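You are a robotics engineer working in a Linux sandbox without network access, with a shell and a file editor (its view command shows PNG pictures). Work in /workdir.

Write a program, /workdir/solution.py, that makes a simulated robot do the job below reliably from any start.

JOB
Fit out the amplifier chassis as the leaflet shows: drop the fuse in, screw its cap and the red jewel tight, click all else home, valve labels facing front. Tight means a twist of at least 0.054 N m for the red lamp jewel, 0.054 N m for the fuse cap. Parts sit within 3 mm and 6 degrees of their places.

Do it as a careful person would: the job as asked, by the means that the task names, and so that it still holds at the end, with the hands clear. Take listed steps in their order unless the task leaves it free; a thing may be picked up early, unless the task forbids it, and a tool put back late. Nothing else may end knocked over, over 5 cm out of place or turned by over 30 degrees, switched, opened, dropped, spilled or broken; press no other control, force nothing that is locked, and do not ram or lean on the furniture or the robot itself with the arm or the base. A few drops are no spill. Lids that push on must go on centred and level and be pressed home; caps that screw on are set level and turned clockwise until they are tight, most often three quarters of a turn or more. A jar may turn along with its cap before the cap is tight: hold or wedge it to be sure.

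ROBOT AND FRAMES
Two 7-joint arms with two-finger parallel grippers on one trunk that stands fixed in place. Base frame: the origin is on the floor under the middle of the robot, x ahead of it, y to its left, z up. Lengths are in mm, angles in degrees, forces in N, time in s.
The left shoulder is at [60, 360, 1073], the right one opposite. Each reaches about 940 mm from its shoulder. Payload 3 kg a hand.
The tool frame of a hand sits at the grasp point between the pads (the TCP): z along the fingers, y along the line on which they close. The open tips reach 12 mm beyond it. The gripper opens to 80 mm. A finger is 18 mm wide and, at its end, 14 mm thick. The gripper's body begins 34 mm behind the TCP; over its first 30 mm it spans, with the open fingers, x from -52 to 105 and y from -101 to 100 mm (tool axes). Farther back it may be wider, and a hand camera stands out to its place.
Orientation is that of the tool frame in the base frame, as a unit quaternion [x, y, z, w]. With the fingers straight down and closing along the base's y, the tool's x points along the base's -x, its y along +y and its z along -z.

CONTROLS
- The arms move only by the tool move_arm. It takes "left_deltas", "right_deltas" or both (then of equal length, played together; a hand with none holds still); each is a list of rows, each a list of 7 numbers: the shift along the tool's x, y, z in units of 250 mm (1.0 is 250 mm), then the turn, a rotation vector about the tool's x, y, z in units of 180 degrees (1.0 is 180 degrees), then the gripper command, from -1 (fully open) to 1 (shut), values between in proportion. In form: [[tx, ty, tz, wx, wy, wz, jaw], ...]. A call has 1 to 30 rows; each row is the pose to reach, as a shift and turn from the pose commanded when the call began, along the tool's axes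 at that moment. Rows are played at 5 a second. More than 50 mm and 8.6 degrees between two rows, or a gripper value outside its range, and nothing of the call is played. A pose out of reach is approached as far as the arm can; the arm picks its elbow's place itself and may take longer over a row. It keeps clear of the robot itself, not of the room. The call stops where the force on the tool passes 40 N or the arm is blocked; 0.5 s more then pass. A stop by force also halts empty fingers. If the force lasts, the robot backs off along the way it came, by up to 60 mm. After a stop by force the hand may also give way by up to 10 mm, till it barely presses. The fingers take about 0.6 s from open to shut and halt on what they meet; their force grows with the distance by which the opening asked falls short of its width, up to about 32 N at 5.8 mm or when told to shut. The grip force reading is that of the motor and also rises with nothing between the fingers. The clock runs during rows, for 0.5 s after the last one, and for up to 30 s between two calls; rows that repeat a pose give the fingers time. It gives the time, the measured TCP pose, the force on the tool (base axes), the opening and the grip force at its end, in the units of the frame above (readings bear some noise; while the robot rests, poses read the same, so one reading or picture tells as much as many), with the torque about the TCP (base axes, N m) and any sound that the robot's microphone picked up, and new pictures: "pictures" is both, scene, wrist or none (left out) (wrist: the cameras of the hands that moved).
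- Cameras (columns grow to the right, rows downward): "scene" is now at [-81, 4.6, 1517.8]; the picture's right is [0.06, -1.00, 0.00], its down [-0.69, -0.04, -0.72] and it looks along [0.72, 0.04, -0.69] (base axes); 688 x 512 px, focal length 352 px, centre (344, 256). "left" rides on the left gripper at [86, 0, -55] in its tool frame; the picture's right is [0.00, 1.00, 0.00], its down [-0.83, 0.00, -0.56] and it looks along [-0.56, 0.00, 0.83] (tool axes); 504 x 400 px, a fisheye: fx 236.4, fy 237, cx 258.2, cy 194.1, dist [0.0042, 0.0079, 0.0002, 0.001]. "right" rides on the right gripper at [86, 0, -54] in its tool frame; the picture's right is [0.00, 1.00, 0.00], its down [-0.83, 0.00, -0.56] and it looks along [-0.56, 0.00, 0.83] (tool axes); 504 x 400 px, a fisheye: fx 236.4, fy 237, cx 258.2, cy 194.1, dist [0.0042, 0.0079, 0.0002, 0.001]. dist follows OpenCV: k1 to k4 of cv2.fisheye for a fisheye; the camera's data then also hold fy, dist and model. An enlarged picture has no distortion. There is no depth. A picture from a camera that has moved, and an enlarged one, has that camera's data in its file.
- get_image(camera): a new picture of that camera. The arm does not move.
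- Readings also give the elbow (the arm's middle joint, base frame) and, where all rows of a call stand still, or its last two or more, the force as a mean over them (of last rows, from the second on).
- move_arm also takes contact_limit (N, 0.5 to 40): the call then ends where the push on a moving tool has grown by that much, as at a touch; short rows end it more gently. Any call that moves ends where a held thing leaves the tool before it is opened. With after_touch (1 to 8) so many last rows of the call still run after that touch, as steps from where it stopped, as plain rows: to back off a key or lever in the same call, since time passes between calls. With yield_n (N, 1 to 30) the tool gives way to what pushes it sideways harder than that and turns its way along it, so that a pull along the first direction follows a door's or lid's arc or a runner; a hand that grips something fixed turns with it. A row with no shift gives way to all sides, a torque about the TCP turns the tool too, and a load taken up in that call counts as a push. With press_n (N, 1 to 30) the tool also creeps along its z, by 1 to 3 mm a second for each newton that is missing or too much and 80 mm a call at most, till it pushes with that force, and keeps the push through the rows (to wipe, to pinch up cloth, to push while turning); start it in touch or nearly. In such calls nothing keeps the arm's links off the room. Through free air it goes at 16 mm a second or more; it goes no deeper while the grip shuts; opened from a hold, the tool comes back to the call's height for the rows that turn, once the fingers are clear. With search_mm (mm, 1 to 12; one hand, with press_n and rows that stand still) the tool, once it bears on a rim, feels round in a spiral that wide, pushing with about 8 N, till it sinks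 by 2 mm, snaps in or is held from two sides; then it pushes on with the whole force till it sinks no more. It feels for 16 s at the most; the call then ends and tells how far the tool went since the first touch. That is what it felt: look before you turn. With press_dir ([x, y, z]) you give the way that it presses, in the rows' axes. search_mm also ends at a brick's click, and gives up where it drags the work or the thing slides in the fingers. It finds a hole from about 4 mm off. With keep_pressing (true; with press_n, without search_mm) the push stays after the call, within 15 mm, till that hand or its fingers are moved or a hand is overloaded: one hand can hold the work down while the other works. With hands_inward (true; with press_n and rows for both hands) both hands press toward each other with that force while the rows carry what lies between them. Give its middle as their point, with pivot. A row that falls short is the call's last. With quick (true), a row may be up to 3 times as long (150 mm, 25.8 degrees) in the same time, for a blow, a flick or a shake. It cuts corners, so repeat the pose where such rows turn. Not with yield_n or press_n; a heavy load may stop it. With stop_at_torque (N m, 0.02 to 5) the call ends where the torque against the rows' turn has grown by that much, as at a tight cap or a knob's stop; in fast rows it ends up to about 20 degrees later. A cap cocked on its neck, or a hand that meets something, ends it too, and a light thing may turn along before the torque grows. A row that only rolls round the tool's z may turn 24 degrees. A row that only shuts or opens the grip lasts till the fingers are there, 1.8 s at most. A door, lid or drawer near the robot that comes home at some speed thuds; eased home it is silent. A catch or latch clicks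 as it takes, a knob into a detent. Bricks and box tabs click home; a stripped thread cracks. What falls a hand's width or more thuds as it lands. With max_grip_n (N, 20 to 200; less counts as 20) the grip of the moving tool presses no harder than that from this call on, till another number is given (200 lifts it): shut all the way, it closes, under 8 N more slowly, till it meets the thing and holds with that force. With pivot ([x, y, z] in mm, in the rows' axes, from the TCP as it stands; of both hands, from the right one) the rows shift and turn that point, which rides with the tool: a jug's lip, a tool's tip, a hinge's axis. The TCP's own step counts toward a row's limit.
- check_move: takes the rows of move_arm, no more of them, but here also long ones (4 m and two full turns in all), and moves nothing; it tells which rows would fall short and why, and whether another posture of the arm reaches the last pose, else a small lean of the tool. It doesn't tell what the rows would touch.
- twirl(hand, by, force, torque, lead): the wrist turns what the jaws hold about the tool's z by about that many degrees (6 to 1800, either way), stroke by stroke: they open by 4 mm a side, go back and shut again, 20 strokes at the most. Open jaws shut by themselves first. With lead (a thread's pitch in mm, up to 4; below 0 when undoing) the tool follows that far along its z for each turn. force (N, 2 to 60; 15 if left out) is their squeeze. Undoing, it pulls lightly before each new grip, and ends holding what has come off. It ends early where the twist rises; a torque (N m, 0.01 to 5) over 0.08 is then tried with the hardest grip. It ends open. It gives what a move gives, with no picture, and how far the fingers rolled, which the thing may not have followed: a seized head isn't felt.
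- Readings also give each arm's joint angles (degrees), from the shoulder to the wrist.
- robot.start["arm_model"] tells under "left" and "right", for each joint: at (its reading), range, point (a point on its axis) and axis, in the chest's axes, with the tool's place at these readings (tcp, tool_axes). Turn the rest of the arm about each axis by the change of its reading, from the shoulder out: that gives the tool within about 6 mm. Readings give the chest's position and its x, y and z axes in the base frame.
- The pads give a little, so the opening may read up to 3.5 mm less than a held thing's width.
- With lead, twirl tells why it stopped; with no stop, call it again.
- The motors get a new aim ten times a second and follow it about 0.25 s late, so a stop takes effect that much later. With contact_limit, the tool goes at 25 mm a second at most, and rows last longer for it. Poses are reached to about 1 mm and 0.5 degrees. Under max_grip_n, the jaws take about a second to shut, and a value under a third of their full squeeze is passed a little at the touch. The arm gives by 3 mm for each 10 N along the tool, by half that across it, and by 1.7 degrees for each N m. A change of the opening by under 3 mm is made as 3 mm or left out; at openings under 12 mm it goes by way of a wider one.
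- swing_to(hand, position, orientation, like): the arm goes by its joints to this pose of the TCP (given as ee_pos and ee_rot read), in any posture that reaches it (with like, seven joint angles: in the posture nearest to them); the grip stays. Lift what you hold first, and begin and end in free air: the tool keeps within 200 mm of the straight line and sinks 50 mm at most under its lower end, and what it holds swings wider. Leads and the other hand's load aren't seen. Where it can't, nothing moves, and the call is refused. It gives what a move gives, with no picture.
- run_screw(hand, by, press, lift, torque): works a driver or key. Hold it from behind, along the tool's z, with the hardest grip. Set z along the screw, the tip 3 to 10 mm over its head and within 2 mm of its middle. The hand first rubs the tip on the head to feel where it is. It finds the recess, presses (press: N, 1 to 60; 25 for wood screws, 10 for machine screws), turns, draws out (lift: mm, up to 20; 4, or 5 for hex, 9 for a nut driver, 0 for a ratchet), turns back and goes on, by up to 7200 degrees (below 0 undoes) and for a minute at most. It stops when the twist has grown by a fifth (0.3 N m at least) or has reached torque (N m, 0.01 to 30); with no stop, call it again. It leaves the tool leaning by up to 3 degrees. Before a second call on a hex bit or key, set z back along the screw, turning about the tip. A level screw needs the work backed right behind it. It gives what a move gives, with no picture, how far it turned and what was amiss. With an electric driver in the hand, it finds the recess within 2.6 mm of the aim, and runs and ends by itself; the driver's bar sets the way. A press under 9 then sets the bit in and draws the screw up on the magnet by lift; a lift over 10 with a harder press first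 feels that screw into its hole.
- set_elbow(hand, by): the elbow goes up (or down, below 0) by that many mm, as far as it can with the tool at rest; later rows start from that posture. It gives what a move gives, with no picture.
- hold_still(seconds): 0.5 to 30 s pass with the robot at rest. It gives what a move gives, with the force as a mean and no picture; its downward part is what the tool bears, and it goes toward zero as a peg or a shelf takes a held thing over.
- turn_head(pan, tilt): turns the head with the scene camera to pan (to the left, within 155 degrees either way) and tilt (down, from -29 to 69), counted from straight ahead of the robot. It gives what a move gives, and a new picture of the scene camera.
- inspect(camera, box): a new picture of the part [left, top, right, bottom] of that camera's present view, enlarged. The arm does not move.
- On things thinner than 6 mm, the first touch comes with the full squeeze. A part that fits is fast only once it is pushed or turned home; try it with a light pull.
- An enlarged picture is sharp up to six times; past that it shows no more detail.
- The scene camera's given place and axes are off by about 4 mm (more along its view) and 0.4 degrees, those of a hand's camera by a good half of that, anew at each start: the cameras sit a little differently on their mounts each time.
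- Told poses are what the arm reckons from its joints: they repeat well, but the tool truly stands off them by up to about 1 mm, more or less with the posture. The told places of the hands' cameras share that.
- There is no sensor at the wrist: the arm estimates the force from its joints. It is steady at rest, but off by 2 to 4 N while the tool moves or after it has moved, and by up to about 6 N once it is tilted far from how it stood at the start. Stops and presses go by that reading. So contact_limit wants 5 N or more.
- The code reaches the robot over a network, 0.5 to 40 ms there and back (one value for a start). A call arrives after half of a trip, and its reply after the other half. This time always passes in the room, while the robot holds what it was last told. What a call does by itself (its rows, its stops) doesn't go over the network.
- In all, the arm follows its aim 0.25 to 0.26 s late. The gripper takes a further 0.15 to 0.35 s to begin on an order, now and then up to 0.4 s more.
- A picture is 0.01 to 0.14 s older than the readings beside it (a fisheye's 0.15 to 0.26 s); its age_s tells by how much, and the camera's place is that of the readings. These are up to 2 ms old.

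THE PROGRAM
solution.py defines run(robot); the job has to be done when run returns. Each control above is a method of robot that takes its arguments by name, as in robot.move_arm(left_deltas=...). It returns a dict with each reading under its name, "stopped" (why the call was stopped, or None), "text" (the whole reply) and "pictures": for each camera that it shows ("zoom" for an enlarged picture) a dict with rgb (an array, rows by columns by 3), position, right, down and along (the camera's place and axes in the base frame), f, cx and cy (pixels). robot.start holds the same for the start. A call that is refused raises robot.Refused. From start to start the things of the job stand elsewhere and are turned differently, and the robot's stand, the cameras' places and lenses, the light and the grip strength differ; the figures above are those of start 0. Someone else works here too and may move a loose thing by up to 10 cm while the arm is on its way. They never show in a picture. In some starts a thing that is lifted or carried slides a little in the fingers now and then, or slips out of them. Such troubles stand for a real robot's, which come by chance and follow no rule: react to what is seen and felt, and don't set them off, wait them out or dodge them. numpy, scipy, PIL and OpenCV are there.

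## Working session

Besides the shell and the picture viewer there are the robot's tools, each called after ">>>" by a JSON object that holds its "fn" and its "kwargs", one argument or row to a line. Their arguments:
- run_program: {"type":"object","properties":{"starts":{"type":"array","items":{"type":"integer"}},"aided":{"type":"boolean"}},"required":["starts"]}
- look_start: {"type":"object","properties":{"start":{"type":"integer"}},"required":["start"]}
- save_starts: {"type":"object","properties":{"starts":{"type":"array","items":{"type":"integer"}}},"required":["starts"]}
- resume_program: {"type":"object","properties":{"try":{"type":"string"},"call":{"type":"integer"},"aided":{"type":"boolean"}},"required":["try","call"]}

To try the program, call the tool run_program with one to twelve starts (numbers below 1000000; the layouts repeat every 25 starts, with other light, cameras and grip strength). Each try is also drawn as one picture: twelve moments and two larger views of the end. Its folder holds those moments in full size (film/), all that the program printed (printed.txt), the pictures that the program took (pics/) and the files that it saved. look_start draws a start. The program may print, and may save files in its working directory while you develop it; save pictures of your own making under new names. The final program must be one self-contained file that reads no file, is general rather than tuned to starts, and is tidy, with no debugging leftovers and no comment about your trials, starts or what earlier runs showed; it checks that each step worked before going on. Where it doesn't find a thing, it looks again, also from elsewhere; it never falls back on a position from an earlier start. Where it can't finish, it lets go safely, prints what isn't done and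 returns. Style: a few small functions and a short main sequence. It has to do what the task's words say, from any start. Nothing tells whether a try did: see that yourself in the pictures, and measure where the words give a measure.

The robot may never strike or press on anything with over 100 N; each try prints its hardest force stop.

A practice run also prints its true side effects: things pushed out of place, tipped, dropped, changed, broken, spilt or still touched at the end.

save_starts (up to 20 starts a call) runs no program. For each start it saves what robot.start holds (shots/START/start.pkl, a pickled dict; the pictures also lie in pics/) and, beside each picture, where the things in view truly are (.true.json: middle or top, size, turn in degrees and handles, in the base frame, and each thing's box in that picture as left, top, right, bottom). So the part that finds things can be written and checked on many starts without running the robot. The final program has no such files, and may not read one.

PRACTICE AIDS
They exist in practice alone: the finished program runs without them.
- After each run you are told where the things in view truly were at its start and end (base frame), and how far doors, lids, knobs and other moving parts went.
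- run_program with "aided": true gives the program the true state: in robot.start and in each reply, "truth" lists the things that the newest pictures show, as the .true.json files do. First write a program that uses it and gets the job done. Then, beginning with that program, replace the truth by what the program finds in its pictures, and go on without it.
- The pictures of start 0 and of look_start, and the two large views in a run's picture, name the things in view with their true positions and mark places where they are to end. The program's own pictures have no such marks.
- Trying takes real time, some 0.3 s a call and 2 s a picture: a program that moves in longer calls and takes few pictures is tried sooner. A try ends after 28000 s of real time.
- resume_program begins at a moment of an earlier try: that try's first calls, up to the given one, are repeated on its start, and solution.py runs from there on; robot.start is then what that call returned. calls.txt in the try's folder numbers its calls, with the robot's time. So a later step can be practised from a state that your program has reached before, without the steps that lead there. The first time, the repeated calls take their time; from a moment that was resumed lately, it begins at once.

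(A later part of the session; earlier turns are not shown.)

>>> {"fn": "run_program", "kwargs": {
  "starts": [400,401,404,405,408,410,411,413,415,417,420,423],
  "aided": false
}}

```text
start 400: the program ran to its end; ended at 1521 s after 960 calls; force stops 3, the hardest at 40 N; side effects: none; picture: runs/051_start400/film.png
truly, at the start (base frame, mm): cartridge fuse middle [665.0, -179.0, 762.0], turned -90.0 degrees; small valve middle [686.0, 626.0, 776.0], turned -91.0 degrees; small valve middle [685.0, 565.0, 776.0], turned -91.0 degrees; small valve middle [683.0, 503.0, 776.0], turned -91.0 degrees; black based valve middle [771.0, 625.0, 802.0], turned -91.0 degrees; black based valve middle [770.0, 563.0, 802.0], turned -91.0 degrees; rectifier valve middle [768.0, 501.0, 808.0], turned -91.0 degrees; screening can middle [748.0, -51.0, 776.0], turned -90.0 degrees; screening can middle [748.0, -115.0, 776.0], turned -90.0 degrees; screening can middle [748.0, -179.0, 776.0], turned -90.0 degrees; blue smoothing capacitor middle [815.0, -75.0, 777.0], turned -90.0 degrees; blue smoothing capacitor middle [815.0, -155.0, 777.0], turned -90.0 degrees; amplifier knob middle [796.0, -242.0, 748.0], turned 106.0 degrees; amplifier knob middle [700.0, -93.0, 754.0], turned -90.0 degrees; red lamp jewel middle [652.0, -119.0, 758.0], turned -90.0 degrees; fuse cap middle [700.0, -145.0, 758.0], turned -90.0 degrees
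truly, at the end (base frame, mm): small valve middle [859.0, 388.0, 824.0], turned -90.0 degrees; small valve middle [859.0, 323.0, 824.0], turned -90.0 degrees; small valve middle [859.0, 258.0, 824.0], turned -90.0 degrees; black based valve middle [933.0, 302.0, 850.0], turned -90.0 degrees; black based valve middle [932.0, 230.0, 850.0], turned -90.0 degrees; rectifier valve middle [932.0, 154.0, 856.0], turned -90.0 degrees; screening can middle [859.0, 258.0, 827.0], turned -90.0 degrees; screening can middle [859.0, 323.0, 827.0], turned -75.0 degrees; screening can middle [859.0, 388.0, 827.0], turned -90.0 degrees; blue smoothing capacitor middle [858.0, 180.0, 827.0], turned -107.0 degrees; blue smoothing capacitor middle [854.0, 110.0, 827.0], turned -58.0 degrees; amplifier knob middle [799.0, 355.0, 806.0], turned 26.0 degrees; amplifier knob middle [799.0, 288.0, 806.0], turned -90.0 degrees; red lamp jewel middle [795.0, 135.0, 810.0], turned -83.0 degrees; fuse cap middle [801.0, 52.0, 819.0], turned -88.0 degrees; hand microphone middle [483.0, 670.0, 774.0], turned 94.0 degrees

start 401: the program ran to its end; ended at 1314 s after 826 calls; force stops 1, the hardest at 43 N; side effects: none; picture: runs/051_start401/film.png
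truly, at the start (base frame, mm): cartridge fuse middle [619.0, -176.0, 762.0], turned -91.0 degrees; small valve middle [641.0, 623.0, 776.0], turned -83.0 degrees; small valve middle [649.0, 562.0, 776.0], turned -83.0 degrees; small valve middle [657.0, 500.0, 776.0], turned -83.0 degrees; black based valve middle [726.0, 634.0, 802.0], turned -83.0 degrees; black based valve middle [733.0, 572.0, 802.0], turned -83.0 degrees; rectifier valve middle [741.0, 511.0, 808.0], turned -83.0 degrees; screening can middle [704.0, -50.0, 776.0], turned -91.0 degrees; screening can middle [703.0, -114.0, 776.0], turned -91.0 degrees; screening can middle [702.0, -178.0, 776.0], turned -91.0 degrees; blue smoothing capacitor middle [771.0, -75.0, 777.0], turned -91.0 degrees; blue smoothing capacitor middle [770.0, -155.0, 777.0], turned -91.0 degrees; amplifier knob middle [780.0, -241.0, 748.0], turned -117.0 degrees; amplifier knob middle [656.0, -91.0, 754.0], turned -91.0 degrees; red lamp jewel middle [607.0, -116.0, 758.0], turned -91.0 degrees; fuse cap middle [655.0, -143.0, 758.0], turned -91.0 degrees
truly, at the end (base frame, mm): cartridge fuse middle [748.0, 48.0, 811.0], turned -96.0 degrees; small valve middle [798.0, 385.0, 824.0], turned -89.0 degrees; small valve middle [800.0, 320.0, 824.0], turned -88.0 degrees; small valve middle [801.0, 255.0, 824.0], turned -89.0 degrees; black based valve middle [874.0, 301.0, 850.0], turned -89.0 degrees; black based valve middle [875.0, 229.0, 850.0], turned -89.0 degrees; rectifier valve middle [877.0, 153.0, 856.0], turned -89.0 degrees; screening can middle [801.0, 255.0, 827.0], turned -90.0 degrees; screening can middle [799.0, 320.0, 827.0], turned -90.0 degrees; screening can middle [798.0, 385.0, 827.0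], turned -57.0 degrees; blue smoothing capacitor middle [802.0, 177.0, 827.0], turned -138.0 degrees; blue smoothing capacitor middle [800.0, 107.0, 827.0], turned -90.0 degrees; amplifier knob middle [739.0, 351.0, 806.0], turned 164.0 degrees; amplifier knob middle [740.0, 284.0, 806.0], turned -90.0 degrees; red lamp jewel middle [740.0, 131.0, 810.0], turned -90.0 degrees; fuse cap middle [749.0, 48.0, 819.0], turned -87.0 degrees

start 404: the program ran to its end; ended at 1601 s after 981 calls; force stops 5, the hardest at 40 N; side effects: none; picture: runs/051_start404/film.png
truly, at the start (base frame, mm): cartridge fuse middle [657.0, -228.0, 762.0], turned -91.0 degrees; small valve middle [684.0, 578.0, 776.0], turned -93.0 degrees; small valve middle [681.0, 516.0, 776.0], turned -93.0 degrees; small valve middle [679.0, 454.0, 776.0], turned -93.0 degrees; black based valve middle [769.0, 574.0, 802.0], turned -93.0 degrees; black based valve middle [766.0, 512.0, 802.0], turned -93.0 degrees; rectifier valve middle [764.0, 450.0, 808.0], turned -93.0 degrees; screening can middle [743.0, -102.0, 776.0], turned -91.0 degrees; screening can middle [741.0, -166.0, 776.0], turned -91.0 degrees; screening can middle [740.0, -230.0, 776.0], turned -91.0 degrees; blue smoothing capacitor middle [809.0, -128.0, 777.0], turned -91.0 degrees; blue smoothing capacitor middle [807.0, -208.0, 777.0], turned -91.0 degrees; amplifier knob middle [650.0, -96.0, 754.0], turned -91.0 degrees; amplifier knob middle [694.0, -143.0, 754.0], turned -91.0 degrees; red lamp jewel middle [645.0, -168.0, 758.0], turned -91.0 degrees; fuse cap middle [693.0, -195.0, 758.0], turned -91.0 degrees
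truly, at the end (base frame, mm): cartridge fuse middle [797.0, 3.0, 811.0], turned -97.0 degrees; small valve middle [848.0, 340.0, 824.0], turned -88.0 degrees; small valve middle [849.0, 275.0, 824.0], turned -89.0 degrees; small valve middle [850.0, 210.0, 824.0], turned -89.0 degrees; black based valve middle [923.0, 255.0, 850.0], turned -89.0 degrees; black based valve middle [924.0, 183.0, 850.0], turned -89.0 degrees; rectifier valve middle [926.0, 107.0, 856.0], turned -89.0 degrees; screening can middle [850.0, 210.0, 827.0], turned -91.0 degrees; screening can middle [849.0, 275.0, 827.0], turned -91.0 degrees; screening can middle [847.0, 340.0, 827.0], turned -91.0 degrees; blue smoothing capacitor middle [851.0, 132.0, 827.0], turned -123.0 degrees; blue smoothing capacitor middle [848.0, 62.0, 827.0], turned -90.0 degrees; amplifier knob middle [789.0, 239.0, 806.0], turned -106.0 degrees; amplifier knob middle [788.0, 306.0, 806.0], turned -73.0 degrees; red lamp jewel middle [789.0, 86.0, 810.0], turned -91.0 degrees; fuse cap middle [797.0, 3.0, 819.0], turned -85.0 degrees

start 405: the program ran to its end; ended at 1775 s after 1128 calls; force stops 3, the hardest at 46 N; side effects: none; picture: runs/051_start405/film.png
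truly, at the start (base frame, mm): small valve middle [728.0, 590.0, 776.0], turned -92.0 degrees; small valve middle [726.0, 528.0, 776.0], turned -92.0 degrees; small valve middle [724.0, 466.0, 776.0], turned -92.0 degrees; black based valve middle [813.0, 587.0, 802.0], turned -92.0 degrees; black based valve middle [811.0, 525.0, 802.0], turned -92.0 degrees; rectifier valve middle [809.0, 464.0, 808.0], turned -92.0 degrees; screening can middle [776.0, -125.0, 776.0], turned -91.0 degrees; screening can middle [775.0, -189.0, 776.0], turned -91.0 degrees; screening can middle [773.0, -253.0, 776.0], turned -91.0 degrees; blue smoothing capacitor middle [842.0, -150.0, 777.0], turned -91.0 degrees; blue smoothing capacitor middle [841.0, -230.0, 777.0], turned -91.0 degrees; amplifier knob middle [683.0, -119.0, 754.0], turned -91.0 degrees; amplifier knob middle [727.0, -166.0, 754.0], turned -91.0 degrees; red lamp jewel middle [679.0, -191.0, 758.0], turned -91.0 degrees; fuse cap middle [726.0, -218.0, 758.0], turned -91.0 degrees; chassis parts tray middle [767.0, -189.0, 749.0], turned -91.0 degrees
truly, at the end (base frame, mm): small valve middle [909.0, 342.0, 824.0], turned -89.0 degrees; small valve middle [910.0, 277.0, 824.0], turned -93.0 degrees; small valve middle [910.0, 212.0, 824.0], turned -88.0 degrees; black based valve middle [984.0, 257.0, 850.0], turned -89.0 degrees; black based valve middle [984.0, 185.0, 850.0], turned -89.0 degrees; rectifier valve middle [985.0, 108.0, 857.0], turned -88.0 degrees; screening can middle [910.0, 212.0, 827.0], turned -45.0 degrees; screening can middle [910.0, 277.0, 827.0], turned -91.0 degrees; screening can middle [909.0, 342.0, 827.0], turned -90.0 degrees; blue smoothing capacitor middle [911.0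, 134.0, 827.0], turned -90.0 degrees; blue smoothing capacitor middle [908.0, 64.0, 827.0], turned -90.0 degrees; amplifier knob middle [850.0, 241.0, 806.0], turned -90.0 degrees; amplifier knob middle [849.0, 308.0, 806.0], turned -58.0 degrees; red lamp jewel middle [848.0, 88.0, 810.0], turned -92.0 degrees; fuse cap middle [856.0, 5.0, 819.0], turned -90.0 degrees; hand microphone middle [533.0, 620.0, 774.0], turned 94.0 degrees
Trouble: stopped in row 3 (left hand): the held thing left the tool; the commanded pose is now the measured one

start 408: the program ran to its end; ended at 1292 s after 809 calls; force stops 2, the hardest at 40 N; side effects: none; picture: runs/051_start408/film.png
truly, at the start (base frame, mm): small valve middle [654.0, 588.0, 776.0], turned -92.0 degrees; small valve middle [652.0, 526.0, 776.0], turned -92.0 degrees; small valve middle [650.0, 464.0, 776.0], turned -92.0 degrees; black based valve middle [739.0, 585.0, 802.0], turned -92.0 degrees; black based valve middle [737.0, 523.0, 802.0], turned -92.0 degrees; rectifier valve middle [735.0, 461.0, 808.0], turned -92.0 degrees; screening can middle [683.0, -100.0, 776.0], turned -94.0 degrees; screening can middle [679.0, -164.0, 776.0], turned -94.0 degrees; screening can middle [675.0, -228.0, 776.0], turned -94.0 degrees; blue smoothing capacitor middle [748.0, -128.0, 777.0], turned -94.0 degrees; blue smoothing capacitor middle [743.0, -208.0, 777.0], turned -94.0 degrees; amplifier knob middle [590.0, -90.0, 754.0], turned -94.0 degrees; amplifier knob middle [632.0, -139.0, 754.0], turned -94.0 degrees; red lamp jewel middle [583.0, -162.0, 758.0], turned -94.0 degrees; fuse cap middle [629.0, -191.0, 758.0], turned -94.0 degrees; chassis parts tray middle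 [671.0, -163.0, 749.0], turned -94.0 degrees
truly, at the end (base frame, mm): small valve middle [802.0, 339.0, 824.0], turned -86.0 degrees; small valve middle [803.0, 274.0, 824.0], turned -88.0 degrees; small valve middle [805.0, 209.0, 824.0], turned -88.0 degrees; black based valve middle [878.0, 254.0, 850.0], turned -89.0 degrees; black based valve middle [879.0, 182.0, 850.0], turned -89.0 degrees; rectifier valve middle [881.0, 106.0, 857.0], turned -88.0 degrees; screening can middle [805.0, 209.0, 827.0], turned -75.0 degrees; screening can middle [803.0, 274.0, 827.0], turned -75.0 degrees; screening can middle [802.0, 339.0, 827.0], turned -74.0 degrees; blue smoothing capacitor middle [807.0, 131.0, 827.0], turned -76.0 degrees; blue smoothing capacitor middle [804.0, 61.0, 827.0], turned -92.0 degrees; amplifier knob middle [744.0, 237.0, 806.0], turned -93.0 degrees; amplifier knob middle [742.0, 304.0, 806.0], turned -93.0 degrees; red lamp jewel middle [745.0, 84.0, 810.0], turned -92.0 degrees; fuse cap middle [754.0, 1.0, 819.0], turned -88.0 degrees; hand microphone middle [434.0, 619.0, 774.0], turned 94.0 degrees

start 410: the program ran to its end; ended at 1366 s after 856 calls; force stops 2, the hardest at 40 N; side effects: none; picture: runs/051_start410/film.png
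truly, at the start (base frame, mm): small valve middle [642.0, 612.0, 776.0], turned -89.0 degrees; small valve middle [643.0, 550.0, 776.0], turned -89.0 degrees; small valve middle [645.0, 488.0, 776.0], turned -89.0 degrees; black based valve middle [727.0, 614.0, 802.0], turned -89.0 degrees; black based valve middle [728.0, 552.0, 802.0], turned -89.0 degrees; rectifier valve middle [730.0, 490.0, 808.0], turned -89.0 degrees; screening can middle [713.0, -63.0, 776.0], turned -90.0 degrees; screening can middle [713.0, -127.0, 776.0], turned -90.0 degrees; screening can middle [712.0, -191.0, 776.0], turned -90.0 degrees; blue smoothing capacitor middle [780.0, -87.0, 777.0], turned -90.0 degrees; blue smoothing capacitor middle [779.0, -167.0, 777.0], turned -90.0 degrees; amplifier knob middle [620.0, -59.0, 754.0], turned -90.0 degrees; amplifier knob middle [665.0, -105.0, 754.0], turned -90.0 degrees; red lamp jewel middle [617.0, -131.0, 758.0], turned -90.0 degrees; fuse cap middle [665.0, -157.0, 758.0], turned -90.0 degrees; chassis parts tray middle [705.0, -127.0, 749.0], turned -90.0 degrees
truly, at the end (base frame, mm): cartridge fuse middle [752.0, 51.0, 811.0], turned -96.0 degrees; small valve middle [800.0, 387.0, 824.0], turned -90.0 degrees; small valve middle [802.0, 322.0, 824.0], turned -89.0 degrees; small valve middle [803.0, 257.0, 824.0], turned -88.0 degrees; black based valve middle [876.0, 303.0, 850.0], turned -89.0 degrees; black based valve middle [878.0, 231.0, 850.0], turned -89.0 degrees; rectifier valve middle [880.0, 155.0, 856.0], turned -88.0 degrees; screening can middle [803.0, 257.0, 827.0], turned -88.0 degrees; screening can middle [802.0, 322.0, 827.0], turned -73.0 degrees; screening can middle [800.0, 387.0, 827.0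], turned -89.0 degrees; blue smoothing capacitor middle [805.0, 179.0, 827.0], turned -152.0 degrees; blue smoothing capacitor middle [803.0, 109.0, 827.0], turned -88.0 degrees; amplifier knob middle [743.0, 286.0, 806.0], turned -72.0 degrees; amplifier knob middle [741.0, 353.0, 806.0], turned -72.0 degrees; red lamp jewel middle [743.0, 133.0, 810.0], turned -88.0 degrees; fuse cap middle [752.0, 50.0, 819.0], turned -88.0 degrees

start 411: the program ran to its end; ended at 1411 s after 894 calls; force stops 3, the hardest at 40 N; side effects: none; picture: runs/051_start411/film.png
truly, at the start (base frame, mm): small valve middle [666.0, 567.0, 776.0], turned -94.0 degrees; small valve middle [662.0, 505.0, 776.0], turned -94.0 degrees; small valve middle [658.0, 443.0, 776.0], turned -94.0 degrees; black based valve middle [751.0, 562.0, 802.0], turned -94.0 degrees; black based valve middle [747.0, 500.0, 802.0], turned -94.0 degrees; rectifier valve middle [743.0, 438.0, 808.0], turned -94.0 degrees; screening can middle [683.0, -109.0, 776.0], turned -92.0 degrees; screening can middle [681.0, -172.0, 776.0], turned -92.0 degrees; screening can middle [679.0, -236.0, 776.0], turned -92.0 degrees; blue smoothing capacitor middle [749.0, -135.0, 777.0], turned -92.0 degrees; blue smoothing capacitor middle [747.0, -215.0, 777.0], turned -92.0 degrees; amplifier knob middle [590.0, -101.0, 754.0], turned -92.0 degrees; amplifier knob middle [634.0, -149.0, 754.0], turned -92.0 degrees; red lamp jewel middle [585.0, -173.0, 758.0], turned -92.0 degrees; fuse cap middle [632.0, -201.0, 758.0], turned -92.0 degrees; chassis parts tray middle [673.0, -172.0, 749.0], turned -92.0 degrees
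truly, at the end (base frame, mm): small valve middle [797.0, 340.0, 824.0], turned -86.0 degrees; small valve middle [799.0, 275.0, 824.0], turned -88.0 degrees; small valve middle [800.0, 210.0, 824.0], turned -89.0 degrees; black based valve middle [873.0, 255.0, 850.0], turned -88.0 degrees; black based valve middle [874.0, 183.0, 850.0], turned -89.0 degrees; rectifier valve middle [876.0, 107.0, 856.0], turned -88.0 degrees; screening can middle [800.0, 210.0, 827.0], turned -59.0 degrees; screening can middle [798.0, 275.0, 827.0], turned -91.0 degrees; screening can middle [797.0, 340.0, 827.0], turned -91.0 degrees; blue smoothing capacitor middle [801.0, 132.0, 827.0], turned -91.0 degrees; blue smoothing capacitor middle [799.0, 62.0, 827.0], turned -91.0 degrees; amplifier knob middle [739.0, 239.0, 806.0], turned -91.0 degrees; amplifier knob middle [738.0, 306.0, 806.0], turned -91.0 degrees; red lamp jewel middle [739.0, 86.0, 810.0], turned -89.0 degrees; fuse cap middle [748.0, 3.0, 819.0], turned -87.0 degrees; hand microphone middle [433.0, 620.0, 774.0], turned 94.0 degrees
Trouble: the fuse cap is not where it was

start 413: the program ran to its end; ended at 3498 s after 1989 calls; force stops 1, the hardest at 40 N; side effects: kit chassis was pushed out of place; picture: runs/051_start413/film.png
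truly, at the start (base frame, mm): cartridge fuse middle [599.0, -230.0, 762.0], turned -91.0 degrees; small valve middle [652.0, 587.0, 776.0], turned -100.0 degrees; small valve middle [641.0, 526.0, 776.0], turned -100.0 degrees; small valve middle [630.0, 465.0, 776.0], turned -100.0 degrees; black based valve middle [736.0, 572.0, 802.0], turned -100.0 degrees; black based valve middle [725.0, 511.0, 802.0], turned -100.0 degrees; rectifier valve middle [714.0, 450.0, 808.0], turned -100.0 degrees; screening can middle [684.0, -103.0, 776.0], turned -91.0 degrees; screening can middle [683.0, -167.0, 776.0], turned -91.0 degrees; screening can middle [682.0, -231.0, 776.0], turned -91.0 degrees; blue smoothing capacitor middle [751.0, -128.0, 777.0], turned -91.0 degrees; blue smoothing capacitor middle [749.0, -208.0, 777.0], turned -91.0 degrees; amplifier knob middle [591.0, -97.0, 754.0], turned -91.0 degrees; amplifier knob middle [636.0, -144.0, 754.0], turned -91.0 degrees; red lamp jewel middle [587.0, -169.0, 758.0], turned -91.0 degrees; fuse cap middle [635.0, -196.0, 758.0], turned -91.0 degrees
truly, at the end (base frame, mm): cartridge fuse middle [599.0, -230.0, 762.0], turned -91.0 degrees; small valve middle [653.0, 589.0, 776.0], turned -100.0 degrees; small valve middle [642.0, 528.0, 776.0], turned -100.0 degrees; small valve middle [632.0, 468.0, 776.0], turned -11.0 degrees; black based valve middle [737.0, 574.0, 802.0], turned -100.0 degrees; black based valve middle [726.0, 513.0, 802.0], turned -100.0 degrees; rectifier valve middle [780.0, 439.0, 767.0], turned -104.0 degrees; screening can middle [684.0, -103.0, 776.0], turned -91.0 degrees; screening can middle [683.0, -167.0, 776.0], turned -91.0 degrees; screening can middle [682.0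, -231.0, 776.0], turned -91.0 degrees; blue smoothing capacitor middle [751.0, -128.0, 777.0], turned -91.0 degrees; blue smoothing capacitor middle [749.0, -208.0, 777.0], turned -91.0 degrees; amplifier knob middle [591.0, -97.0, 754.0], turned -91.0 degrees; amplifier knob middle [636.0, -144.0, 754.0], turned -91.0 degrees; red lamp jewel middle [587.0, -169.0, 758.0], turned -91.0 degrees; fuse cap middle [635.0, -196.0, 758.0], turned -91.0 degrees
Trouble: the left hand does not see the marks on the chassis
Trouble: the left hand does not see the marks on the chassis
Trouble: the left hand does not see the marks on the chassis
Trouble: the chassis does not slide back
Trouble: the chassis does not slide back
Trouble: the chassis does not slide back
Not done: the chassis is not back in its place
Not done: the cartridge fuse at (-68, -168)
Not done: the fuse cap at (-68, -168)
Not done: the red lamp jewel at (-75, -85)
Not done: the amplifier knob at (-72, 68)
Not done: the amplifier knob at (-72, 135)
Not done: the small valve at (-12, 38)
Not done: the small valve at (-12, 103)
Not done: the small valve at (-12, 168)
Not done: the screening can at (-12, 38)
Not done: the screening can at (-12, 103)
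Not done: the screening can at (-12, 168)
Not done: the blue smoothing capacitor at (-12, -40)
Not done: the blue smoothing capacitor at (-16, -110)
Not done: the rectifier valve at (62, -66)
Not done: the black based valve at (62, 10)
Not done: the black based valve at (62, 82)

start 415: the program ran to its end; ended at 1796 s after 1252 calls; force stops 0; side effects: none; picture: runs/051_start415/film.png
truly, at the start (base frame, mm): small valve middle [636.0, 630.0, 776.0], turned -92.0 degrees; small valve middle [634.0, 568.0, 776.0], turned -92.0 degrees; small valve middle [632.0, 506.0, 776.0], turned -92.0 degrees; black based valve middle [721.0, 627.0, 802.0], turned -92.0 degrees; black based valve middle [719.0, 565.0, 802.0], turned -92.0 degrees; rectifier valve middle [717.0, 503.0, 808.0], turned -92.0 degrees; screening can middle [710.0, -61.0, 776.0], turned -86.0 degrees; screening can middle [714.0, -125.0, 776.0], turned -86.0 degrees; screening can middle [719.0, -189.0, 776.0], turned -86.0 degrees; blue smoothing capacitor middle [778.0, -80.0, 777.0], turned -86.0 degrees; blue smoothing capacitor middle [784.0, -160.0, 777.0], turned -86.0 degrees; amplifier knob middle [617.0, -63.0, 754.0], turned -86.0 degrees; amplifier knob middle [665.0, -106.0, 754.0], turned -86.0 degrees; red lamp jewel middle [619.0, -135.0, 758.0], turned -86.0 degrees; fuse cap middle [668.0, -158.0, 758.0], turned -86.0 degrees; chassis parts tray middle [706.0, -125.0, 749.0], turned -86.0 degrees
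truly, at the end (base frame, mm): small valve middle [807.0, 390.0, 824.0], turned -91.0 degrees; small valve middle [807.0, 325.0, 824.0], turned -90.0 degrees; small valve middle [807.0, 260.0, 824.0], turned -91.0 degrees; black based valve middle [880.0, 231.0, 850.0], turned -90.0 degrees; black based valve middle [664.0, 515.0, 774.0], turned 104.0 degrees; rectifier valve middle [880.0, 155.0, 856.0], turned -89.0 degrees; screening can middle [806.0, 260.0, 827.0], turned -86.0 degrees; screening can middle [807.0, 325.0, 827.0], turned -54.0 degrees; screening can middle [807.0, 390.0, 827.0], turned -86.0 degrees; blue smoothing capacitor middle [806.0, 181.0, 827.0], turned -119.0 degrees; blue smoothing capacitor middle [802.0, 112.0, 827.0], turned -86.0 degrees; amplifier knob middle [747.0, 290.0, 806.0], turned -85.0 degrees; amplifier knob middle [747.0, 357.0, 806.0], turned -86.0 degrees; red lamp jewel middle [743.0, 137.0, 810.0], turned -83.0 degrees; fuse cap middle [750.0, 54.0, 819.0], turned -83.0 degrees; hand microphone middle [433.0, 670.0, 774.0], turned 94.0 degrees
Trouble: stopped in row 3 (left hand): the held thing left the tool; the commanded pose is now the measured one
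Trouble: no black based valve is to be seen
Trouble: no black based valve is to be seen
Trouble: no black based valve is to be seen
Trouble: no black based valve is to be seen
Trouble: no black based valve is to be seen
Trouble: no black based valve is to be seen
Not done: the black based valve at (62, 82)

start 417: the program ran to its end; ended at 2566 s after 1584 calls; force stops 0; side effects: none; picture: runs/051_start417/film.png
truly, at the start (base frame, mm): small valve middle [741.0, 579.0, 776.0], turned -94.0 degrees; small valve middle [736.0, 517.0, 776.0], turned -94.0 degrees; small valve middle [732.0, 455.0, 776.0], turned -94.0 degrees; black based valve middle [826.0, 572.0, 802.0], turned -94.0 degrees; black based valve middle [821.0, 510.0, 802.0], turned -94.0 degrees; rectifier valve middle [816.0, 448.0, 808.0], turned -94.0 degrees; screening can middle [819.0, -109.0, 776.0], turned -89.0 degrees; screening can middle [820.0, -173.0, 776.0], turned -89.0 degrees; screening can middle [821.0, -237.0, 776.0], turned -89.0 degrees; blue smoothing capacitor middle [887.0, -132.0, 777.0], turned -89.0 degrees; blue smoothing capacitor middle [887.0, -212.0, 777.0], turned -89.0 degrees; amplifier knob middle [726.0, -106.0, 754.0], turned -89.0 degrees; amplifier knob middle [772.0, -151.0, 754.0], turned -89.0 degrees; red lamp jewel middle [724.0, -178.0, 758.0], turned -89.0 degrees; fuse cap middle [772.0, -203.0, 758.0], turned -89.0 degrees; chassis parts tray middle [812.0, -173.0, 749.0], turned -89.0 degrees
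truly, at the end (base frame, mm): small valve middle [914.0, 337.0, 824.0], turned -92.0 degrees; small valve middle [912.0, 272.0, 824.0], turned -92.0 degrees; small valve middle [910.0, 207.0, 824.0], turned -92.0 degrees; black based valve middle [985.0, 248.0, 850.0], turned -93.0 degrees; black based valve middle [982.0, 176.0, 850.0], turned -92.0 degrees; rectifier valve middle [979.0, 100.0, 856.0], turned -92.0 degrees; screening can middle [909.0, 207.0, 827.0], turned -140.0 degrees; screening can middle [823.0, 60.0, 809.0], turned -125.0 degrees; screening can middle [912.0, 272.0, 827.0], turned -76.0 degrees; blue smoothing capacitor middle [906.0, 129.0, 827.0], turned -91.0 degrees; blue smoothing capacitor middle [899.0, 59.0, 827.0], turned -91.0 degrees; amplifier knob middle [850.0, 239.0, 806.0], turned -123.0 degrees; amplifier knob middle [851.0, 40.0, 809.0], turned -128.0 degrees; red lamp jewel middle [842.0, 86.0, 810.0], turned -91.0 degrees; fuse cap middle [845.0, 3.0, 819.0], turned -88.0 degrees; hand microphone middle [534.0, 619.0, 774.0], turned 94.0 degrees
Trouble: something is in the way of the left hand
Trouble: the left hand falls short of its goal
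Trouble: something is in the way of the left hand
Trouble: the screening can is not where it was
Trouble: the screening can is not where it was
Trouble: the screening can is not where it was
Trouble: the screening can is not where it was
Trouble: no amplifier knob is to be seen
Trouble: no amplifier knob is to be seen
Trouble: no amplifier knob is to be seen
Not done: the amplifier knob at (-72, 135)
Not done: the screening can at (-12, 168)

start 420: the program ran to its end; ended at 1792 s after 1135 calls; force stops 2, the hardest at 40 N; side effects: none; picture: runs/051_start420/film.png
truly, at the start (base frame, mm): small valve middle [738.0, 576.0, 776.0], turned -95.0 degrees; small valve middle [733.0, 514.0, 776.0], turned -95.0 degrees; small valve middle [728.0, 453.0, 776.0], turned -95.0 degrees; black based valve middle [823.0, 569.0, 802.0], turned -95.0 degrees; black based valve middle [818.0, 507.0, 802.0], turned -95.0 degrees; rectifier valve middle [813.0, 445.0, 808.0], turned -95.0 degrees; screening can middle [804.0, -98.0, 776.0], turned -92.0 degrees; screening can middle [802.0, -162.0, 776.0], turned -92.0 degrees; screening can middle [800.0, -226.0, 776.0], turned -92.0 degrees; blue smoothing capacitor middle [870.0, -124.0, 777.0], turned -92.0 degrees; blue smoothing capacitor middle [868.0, -204.0, 777.0], turned -92.0 degrees; amplifier knob middle [711.0, -91.0, 754.0], turned -92.0 degrees; amplifier knob middle [755.0, -139.0, 754.0], turned -92.0 degrees; red lamp jewel middle [706.0, -163.0, 758.0], turned -92.0 degrees; fuse cap middle [753.0, -191.0, 758.0], turned -92.0 degrees; chassis parts tray middle [794.0, -162.0, 749.0], turned -92.0 degrees
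truly, at the end (base frame, mm): small valve middle [904.0, 338.0, 824.0], turned -89.0 degrees; small valve middle [904.0, 273.0, 824.0], turned -91.0 degrees; small valve middle [904.0, 208.0, 824.0], turned -89.0 degrees; black based valve middle [978.0, 252.0, 850.0], turned -90.0 degrees; black based valve middle [978.0, 180.0, 850.0], turned -90.0 degrees; rectifier valve middle [978.0, 104.0, 857.0], turned -90.0 degrees; screening can middle [904.0, 208.0, 827.0], turned -160.0 degrees; screening can middle [904.0, 273.0, 827.0], turned -93.0 degrees; screening can middle [904.0, 338.0, 827.0], turned -92.0 degrees; blue smoothing capacitor middle [904.0, 130.0, 827.0], turned -76.0 degrees; blue smoothing capacitor middle [900.0, 60.0, 827.0], turned -92.0 degrees; amplifier knob middle [844.0, 238.0, 806.0], turned -92.0 degrees; amplifier knob middle [844.0, 305.0, 806.0], turned -92.0 degrees; red lamp jewel middle [841.0, 85.0, 810.0], turned -80.0 degrees; fuse cap middle [847.0, 2.0, 819.0], turned -92.0 degrees; hand microphone middle [534.0, 619.0, 774.0], turned 94.0 degrees
Trouble: stopped in row 1 (left hand): the held thing left the tool; the commanded pose is now the measured one

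start 423: the program ran to its end; ended at 1705 s after 1067 calls; force stops 4, the hardest at 40 N; side effects: none; picture: runs/051_start423/film.png
truly, at the start (base frame, mm): small valve middle [747.0, 573.0, 776.0], turned -93.0 degrees; small valve middle [743.0, 511.0, 776.0], turned -93.0 degrees; small valve middle [739.0, 449.0, 776.0], turned -93.0 degrees; black based valve middle [831.0, 567.0, 802.0], turned -93.0 degrees; black based valve middle [828.0, 506.0, 802.0], turned -93.0 degrees; rectifier valve middle [824.0, 444.0, 808.0], turned -93.0 degrees; screening can middle [813.0, -116.0, 776.0], turned -89.0 degrees; screening can middle [814.0, -180.0, 776.0], turned -89.0 degrees; screening can middle [815.0, -244.0, 776.0], turned -89.0 degrees; blue smoothing capacitor middle [881.0, -139.0, 777.0], turned -89.0 degrees; blue smoothing capacitor middle [882.0, -219.0, 777.0], turned -89.0 degrees; amplifier knob middle [720.0, -114.0, 754.0], turned -89.0 degrees; amplifier knob middle [766.0, -159.0, 754.0], turned -89.0 degrees; red lamp jewel middle [718.0, -186.0, 758.0], turned -89.0 degrees; fuse cap middle [767.0, -211.0, 758.0], turned -89.0 degrees; chassis parts tray middle [806.0, -180.0, 749.0], turned -89.0 degrees
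truly, at the end (base frame, mm): small valve middle [900.0, 337.0, 824.0], turned -90.0 degrees; small valve middle [899.0, 272.0, 824.0], turned -91.0 degrees; small valve middle [899.0, 207.0, 824.0], turned -91.0 degrees; black based valve middle [973.0, 251.0, 850.0], turned -90.0 degrees; black based valve middle [973.0, 179.0, 850.0], turned -90.0 degrees; rectifier valve middle [972.0, 103.0, 856.0], turned -91.0 degrees; screening can middle [899.0, 207.0, 827.0], turned -43.0 degrees; screening can middle [899.0, 272.0, 827.0], turned -89.0 degrees; screening can middle [900.0, 337.0, 827.0], turned -89.0 degrees; blue smoothing capacitor middle [898.0, 129.0, 827.0], turned -90.0 degrees; blue smoothing capacitor middle [894.0, 59.0, 827.0], turned -89.0 degrees; amplifier knob middle [839.0, 238.0, 806.0], turned -122.0 degrees; amplifier knob middle [840.0, 305.0, 806.0], turned -89.0 degrees; red lamp jewel middle [835.0, 85.0, 810.0], turned -88.0 degrees; fuse cap middle [841.0, 2.0, 819.0], turned -85.0 degrees; hand microphone middle [533.0, 620.0, 774.0], turned 94.0 degrees
```

```bash
cd /workdir && md5sum solution.py && ls runs/051_start413 && ls runs/051_start413/pics | head -40 && head -60 runs/051_start413/calls.txt | cut -c1-200
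```

```text
c7173a34e9e8d0d70378a425fbd5dee8  solution.py
calls.txt
film
film.png
pics
printed.txt
solution.py
000_left.json
000_left.png
000_right.json
000_right.png
000_scene.json
000_scene.png
001_left.json
001_left.png
003_right.json
003_right.png
015_scene.json
015_scene.png
016_zoom.json
016_zoom.png
022_zoom.json
022_zoom.png
027_zoom.json
027_zoom.png
032_zoom.json
032_zoom.png
047_zoom.json
047_zoom.png
050_zoom.json
050_zoom.png
071_zoom.json
071_zoom.png
076_zoom.json
076_zoom.png
080_zoom.json
080_zoom.png
097_zoom.json
097_zoom.png
099_zoom.json
099_zoom.png
1009_zoom.json
1009_zoom.png
1025_zoom.json
1025_zoom.png
1038_zoom.json
1038_zoom.png
1 0.1 s get_image
2 1.1 s hold_still
3 1.2 s get_image
4 2.2 s hold_still
5 4.0 s move_arm
6 5.3 s move_arm
7 6.5 s move_arm
8 7.6 s move_arm
9 8.9 s swing_to
10 10.9 s move_arm
11 12.0 s move_arm
12 13.2 s move_arm
13 14.3 s turn_head
14 15.9 s inspect
15 18.4 s move_arm
16 20.7 s move_arm
17 21.8 s move_arm
18 23.0 s move_arm
19 23.0 s inspect
20 25.9 s move_arm
21 27.1 s move_arm
22 28.2 s move_arm
23 28.3 s inspect
24 31.9 s move_arm
25 33.1 s move_arm
26 34.2 s move_arm
27 34.3 s inspect
28 36.5 s move_arm
29 37.6 s move_arm
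30 39.7 s move_arm
31 40.9 s move_arm
32 42.6 s move_arm
33 45.8 s move_arm
34 46.5 s move_arm
35 48.5 s move_arm
36 49.2 s move_arm
37 51.0 s move_arm
38 52.1 s move_arm
39 52.2 s inspect
40 55.2 s move_arm
41 55.2 s inspect
42 57.4 s move_arm
43 58.5 s move_arm
44 59.6 s move_arm
45 60.8 s move_arm
46 62.7 s move_arm
47 63.9 s move_arm
48 65.0 s move_arm
49 66.2 s move_arm
50 67.9 s move_arm
51 72.9 s move_arm
52 73.6 s move_arm
53 75.2 s move_arm
54 76.1 s move_arm
55 78.2 s move_arm
56 79.4 s move_arm
57 80.5 s move_arm
58 80.6 s inspect
59 83.5 s move_arm
60 84.6 s move_arm
```

View /workdir/runs/051_start413/film.png

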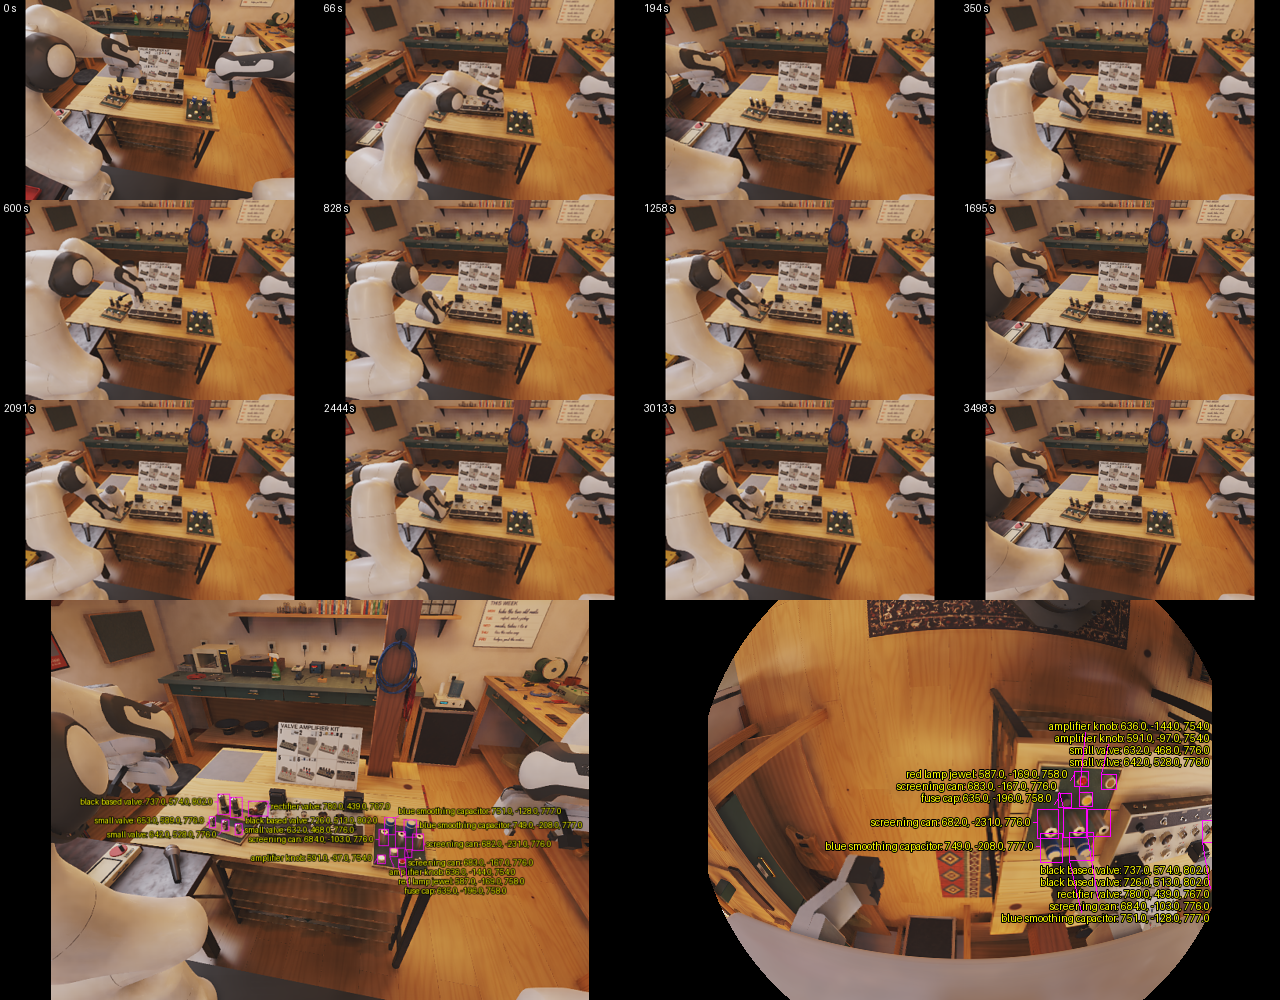

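```bash
cd /workdir && cat src/e_find.py
```

```text
# ---------------------------------------------------------------- the bench and what is known of it

class Head:
    def __init__(self, robot):
        self.robot, self.whole = robot, None
        self.error = np.zeros(3)  # of the camera's told place

    def view(self, picture):
        return View(picture, picture['position'] - self.error)

    def turn(self, pan):
        self.whole = self.view(self.robot.turn_head(pan=pan, tilt=38)['pictures']['scene'])

    def look(self, point, length, width, height):
        """An enlarged picture of a box that reaches so far to each side of a point."""
        corners = self.whole.pixels(point + grid((-length, length, 2), (-width, width, 2), (0, height, 2)))
        box = np.clip([corners.min(0), corners.max(0)], 0, self.whole.rgb.shape[1::-1]).astype(int)
        return self.view(self.robot.inspect(camera='scene', box=box.ravel().tolist())['pictures']['zoom'])


class Bench:
    def __init__(self, robot):
        self.robot, self.head = robot, Head(robot)
        self.hands = self.left, self.right = Hand(robot, 'left'), Hand(robot, 'right')
        self.chassis = self.home = self.tray = None
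        self.loose, self.fitted, self.done = [], [], []
        self.absent = []  # parts that were plainly not there at a closer look
        self.surveyed = False
        self.patience = 10  # how many more troubles it takes before the remaining steps are given up

    def seat(self, kind, place, height=None):
        return self.chassis * Pose([*place, kind.home if height is None else height])

    def floor(self, kind, point):
        """The height of what a loose part rests on there."""
        for base, size, height in ((self.chassis, (105, 210), PLATE), (self.tray, (114, 97), FELT)):
            if base and (abs(base.inv().at(point)[:2]) < size).all():
                return height
        return RACK if kind.valve else BENCH

    def solids(self, but=None):
        solids = [(0, 0, 9999, 9999, 0, BENCH, 0)]
        for base, table in ((self.chassis, SOLIDS), (self.tray, TRAY_SOLIDS)):
            solids += [(*base.at(x, y, 0)[:2], *size, base.p[2] + top, base.yaw) for x, y, *size, top in table if base]
        parts = self.loose + [Part(kind, self.seat(kind, place)) for kind, place in self.fitted]
        return np.array(solids + [part.solid for part in parts if part is not but])

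    def missing(self):
        """The kinds of the parts that are neither fitted nor found, once for each."""
        have = Counter(kind for kind, _ in self.fitted) + Counter(part.kind for part in self.loose)
        return Counter(kind for kind, _ in STEPS) - have

    def park(self, *hands):
        for hand in hands:
            if np.linalg.norm(hand.pose.p - REST[hand.side]) > 20:
                hand.park(self.solids())

    def go(self, hand, pose, but=None):
        self.park(self.right if hand is self.left else self.left)
        hand.travel(pose, self.solids(but))


# ---------------------------------------------------------------- finding things

def find_frame(view, shape, point, tiles, turns):
    """The best (score, pose) of a flat outline, so many tiles of 80 mm round a point."""
    hits = [hit for turn in turns for hit in search(view, shape, Pose(point, spin(turn)), tiles, 5)]
    best = sorted(hits, key=score_of, reverse=True)[:6]
    return max((refine(view, shape, pose, level(0.5), 3.2) for _, pose in best), key=score_of)


def find_chassis(bench):
    """The chassis' pose as the head sees it. Its size in the picture corrects the camera's distance."""
    bench.park(*bench.hands)
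    for pan in (10, -5, 25):
        bench.head.turn(pan)
        guess = (bench.chassis or find_frame(bench.head.whole, CHASSIS, [830, 180, PLATE], (3, 3), (-4, 0, 4))[1]).p
        view = bench.head.look(guess, 280, 260, 0)
        score, pose = find_frame(view, CHASSIS, guess, (2, 1), (-4, 0, 4))
        note('scene chassis', score, pose.p, pose.yaw, guess)
        if score > 0.38:
            sight = pose.p - view.pose.p
            seen = refine(view, CHASSIS, pose, [*level(0.3), np.r_[2 * sight / sight[2], 0, 0, 0]])[1]
            bench.head.error += seen.p - pose.p
            return pose
    raise Trouble('the chassis is not to be seen')


def sight_chassis(bench):
    """Takes the chassis' pose from its printed marks."""
    hand = bench.left
    for twist in (-60, 0, -90):
        bench.go(hand, hand.reaching(bench.chassis.at(-120, 60, 130), twist))
        found = find_marks(hand.look(bench.chassis.at(-40, 70, 0), 220), bench.chassis)
        if found:
            bench.chassis = found[0]
            return
    bench.chassis = find_chassis(bench)


def locate_chassis(bench):
    """Finds the chassis with the head and then with the hand, which also tells how far off the head's camera is."""
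    bench.chassis = rough = find_chassis(bench)
    sight_chassis(bench)
    if np.linalg.norm(rough.p - bench.chassis.p) < 30:
        bench.head.error += rough.p - bench.chassis.p


def find_tray(bench):
    guess = np.r_[bench.home.at(-90, -340, 0)[:2], TRAY_RIM]
    score, pose = find_frame(bench.head.look(guess, 240, 230, 0), TRAY, guess, (1, 1), (-10, 0, 10))
    note('tray', score, pose.p, pose.yaw)
    return pose if score > 0.25 else None


def standing(view, centre, kind):
    """The likeliest poses of an upright part round a point, with scores from 1 up for what counts as seen."""
    shape = SHAPES[kind] + BLOCK if kind is FUSE else SHAPES[kind]
    hits = [pose for score, pose in search(view, shape, Pose(centre), (2, 3))[:6] if score > kind.least / 2]
    fits = [refine(view, shape, pose, level(kind.valve * 50 / kind.radius)) for pose in hits]
    return [(score / kind.least, pose) for score, pose in fits]


def fallen(view, centre, kind):
    """The same for a part that lies on its side."""
    fits = search_lying(view, FALLEN[kind], kind, centre + kind.radius * UP, (2, 3)) if kind in FALLEN else []
    return [(score / 0.17, pose) for score, pose in fits]


def sightings(bench, views, finder):
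    """Where the missing parts may be, as (score, part, the camera's place). Valves are kept on the left."""
    for (centre, view), kind in product(views, bench.missing()):
        for score, pose in finder(view, centre, kind):
            part, eye = Part(kind, pose), view.pose.p
            rise = bench.floor(kind, part.middle) + part.lying * kind.radius - pose.p[2]
            if abs(rise) < 10 and not (kind.valve and part.middle[1] < bench.chassis.p[1]):
                yield score, Part(kind, pose + (eye - part.middle) * rise / (eye - part.middle)[2]), eye


def in_sight(bench, part, eye):
    """Whether nothing known stands in a part's place, or hides its top or, if it lies, any of its length."""
    marks = np.linspace(part.top, part.pose.p if part.lying else part.top, 3)
    rays = marks + np.arange(0, 200, 4)[:, None, None] * (eye - part.top) / np.linalg.norm(eye - part.top)
    return clearance(np.vstack([part.middle, *rays]), bench.solids()) > (8 if part.lying else -3)


def adopt(bench, seen, least):
    """Adds sighted parts to the loose ones, the clearest first."""
    for score, part, eye in sorted(seen, key=score_of, reverse=True):
        refuted = any(np.linalg.norm(part.middle - gone.middle) < 12 for gone in bench.absent if gone.kind is part.kind)
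        if score > least and part.kind in bench.missing() and in_sight(bench, part, eye) and not refuted:
            bench.loose.append(part)
            note('   found', part.kind.name, score, part.pose.p, part.pose.yaw, part.lying, error(part))


def look_down(bench, centre):
    """A picture of a stretch of the bench from the nearer hand."""
    hand = bench.left if centre[1] > bench.home.p[1] - 200 else bench.right
    bench.go(hand, hand.reaching(centre + [-60, 0, 270], hand.bearing(centre)))
    return hand.look(centre, 420)


def survey(bench):
    """Finds the chassis, the tray and every part that is not fitted yet, with the head and then with the hands."""
    def from_head(centre):
        return bench.head.look(centre, 125, 165, 110)

    locate_chassis(bench)
    bench.park(bench.left)
    bench.tray, bench.loose, seen = find_tray(bench) or bench.tray, [], []
    front = bench.home.at(grid((-230, -30, 2), (-420, 420, 4), (FELT - PLATE, 0, 1)))
    rest = np.r_[bench.home.at(grid((170, 170, 1), (-420, 420, 2), (FELT - PLATE, 0, 1))),
                 bench.chassis.at(grid((0, 0, 1), (-100, 100, 2), (0, 0, 1)))]
    for centres, look in ((front, from_head), (rest, from_head), (front, partial(look_down, bench))):
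        views = [(centre, look(centre)) for centre in centres if bench.missing()]
        for finder in (standing, fallen):
            seen += sightings(bench, views, finder)
            adopt(bench, seen, 1.25)
    adopt(bench, seen, 1)
    bench.surveyed = True
    note('survey', len(bench.loose), [k.name for k in bench.missing()])


# ---------------------------------------------------------------- measuring with a hand's camera

def look_at(hand, part):
    return hand.look(part.middle, 70 + 0.6 * part.kind.height)


def locate(bench, hand, part):
    """Takes the exact pose of a loose part."""
    kind, view = part.kind, look_at(hand, part)
    keep(view, 'pick', hand, part)
    shape = SHAPES[kind]
    if part.lying:
        # A top mirrors what it lies on and shows less clearly than an open foot.
        fits = [(score * (1.2 if pose.axis @ view.pose.axis < 0 else 1), pose)
                for score, pose in search_lying(view, shape, kind, part.middle)]
    else:
        fits = [refine(view, shape, guess, level()) for _, guess in search(view, shape, part.pose, (1, 1), 1)[:4]]
    score, pose = max(fits, key=score_of)
    if kind.valve:
        pose = read_label(view, kind, pose)
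    note('located', kind.name, score, pose.p - part.pose.p, pose.yaw - part.pose.yaw, error(Part(kind, pose)))
    if score < 0.6 * kind.least:
        bench.absent.append(part)
    if score < kind.least:
        raise Trouble(f'the {kind.name} is not where it was')
    part.pose = pose


def inspect_load(hand):
    """Sees how the held part sits in the fingers: it may be off centre, have slid along its axis or have tipped."""
    kind, pose = hand.load.kind, hand.pose * hand.load.pose
    view, shape = look_at(hand, Part(kind, pose)), SHAPES[kind]
    keep(view, 'held', hand, Part(kind, pose))
    across = hand.pose.R.apply([0, 1, 0])
    x, y, z = np.c_[[np.cross(across, pose.axis), across, pose.axis], np.zeros((3, 3))]
    slides = np.arange(-24, 25)[:, None] * z
    slid = pose + slides[agreement(view, shape, pose, slides, 1).argmax(), :3]
    best = max((refine(view, shape, guess, [z, y], 0.8) for guess in (pose, slid)), key=score_of)
    tipped = refine(view, shape, best[1], [x, z, np.roll(y, 3) * 57 / kind.height - x / 2])
    score, seen = tipped if tipped[0] > 1.4 * best[0] else best
    if kind.valve:
        seen = read_label(view, kind, seen)
    note('held', 'SLID' * bool(np.linalg.norm(seen.p - pose.p) > 2.5), score, tipped[0], seen.p - pose.p, error(Part(kind, seen)))
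    if score > 0.7 * kind.least:
        hand.load.pose = hand.pose.inv() * seen


def locate_seat(bench, hand, kind, place):
    """The pose of a part in its seat, as this hand's camera sees the seat."""
    foot = bench.seat(kind, place, 0)
    view = hand.look(foot.p + 10 * UP, 90)
    keep(view, 'seat', hand, Part(kind, foot))
    score, seen = refine(view, SEATS[kind], foot, level())
    note('seat', score, seen.p - foot.p)
    if score < 0.19:
        raise Trouble(f'the seat of the {kind.name} is not where it was')
    return seen + kind.home * UP


def standing_proud(hand, kind, seat):
    """By how much a part stands higher than it should in its seat."""
    view = look_at(hand, Part(kind, seat))
    keep(view, 'done', hand, Part(kind, seat))
    shape, z = BODIES[kind], np.eye(6)[2]
    rises = np.arange(-2, 16)[:, None] * z
    guess = seat + rises[agreement(view, shape, seat, rises, 1).argmax(), :3]
    across = np.r_[hand.pose.R.apply([0, 1, 0]), 0, 0, 0]
    score, seen = refine(view, shape, guess, [z, across], 0.8)
    note('proud', kind.name, score, seen.p - seat.p, error(Part(kind, seen)))
    return seen.p[2] - seat.p[2] if score > 0.6 * kind.least else np.inf
```

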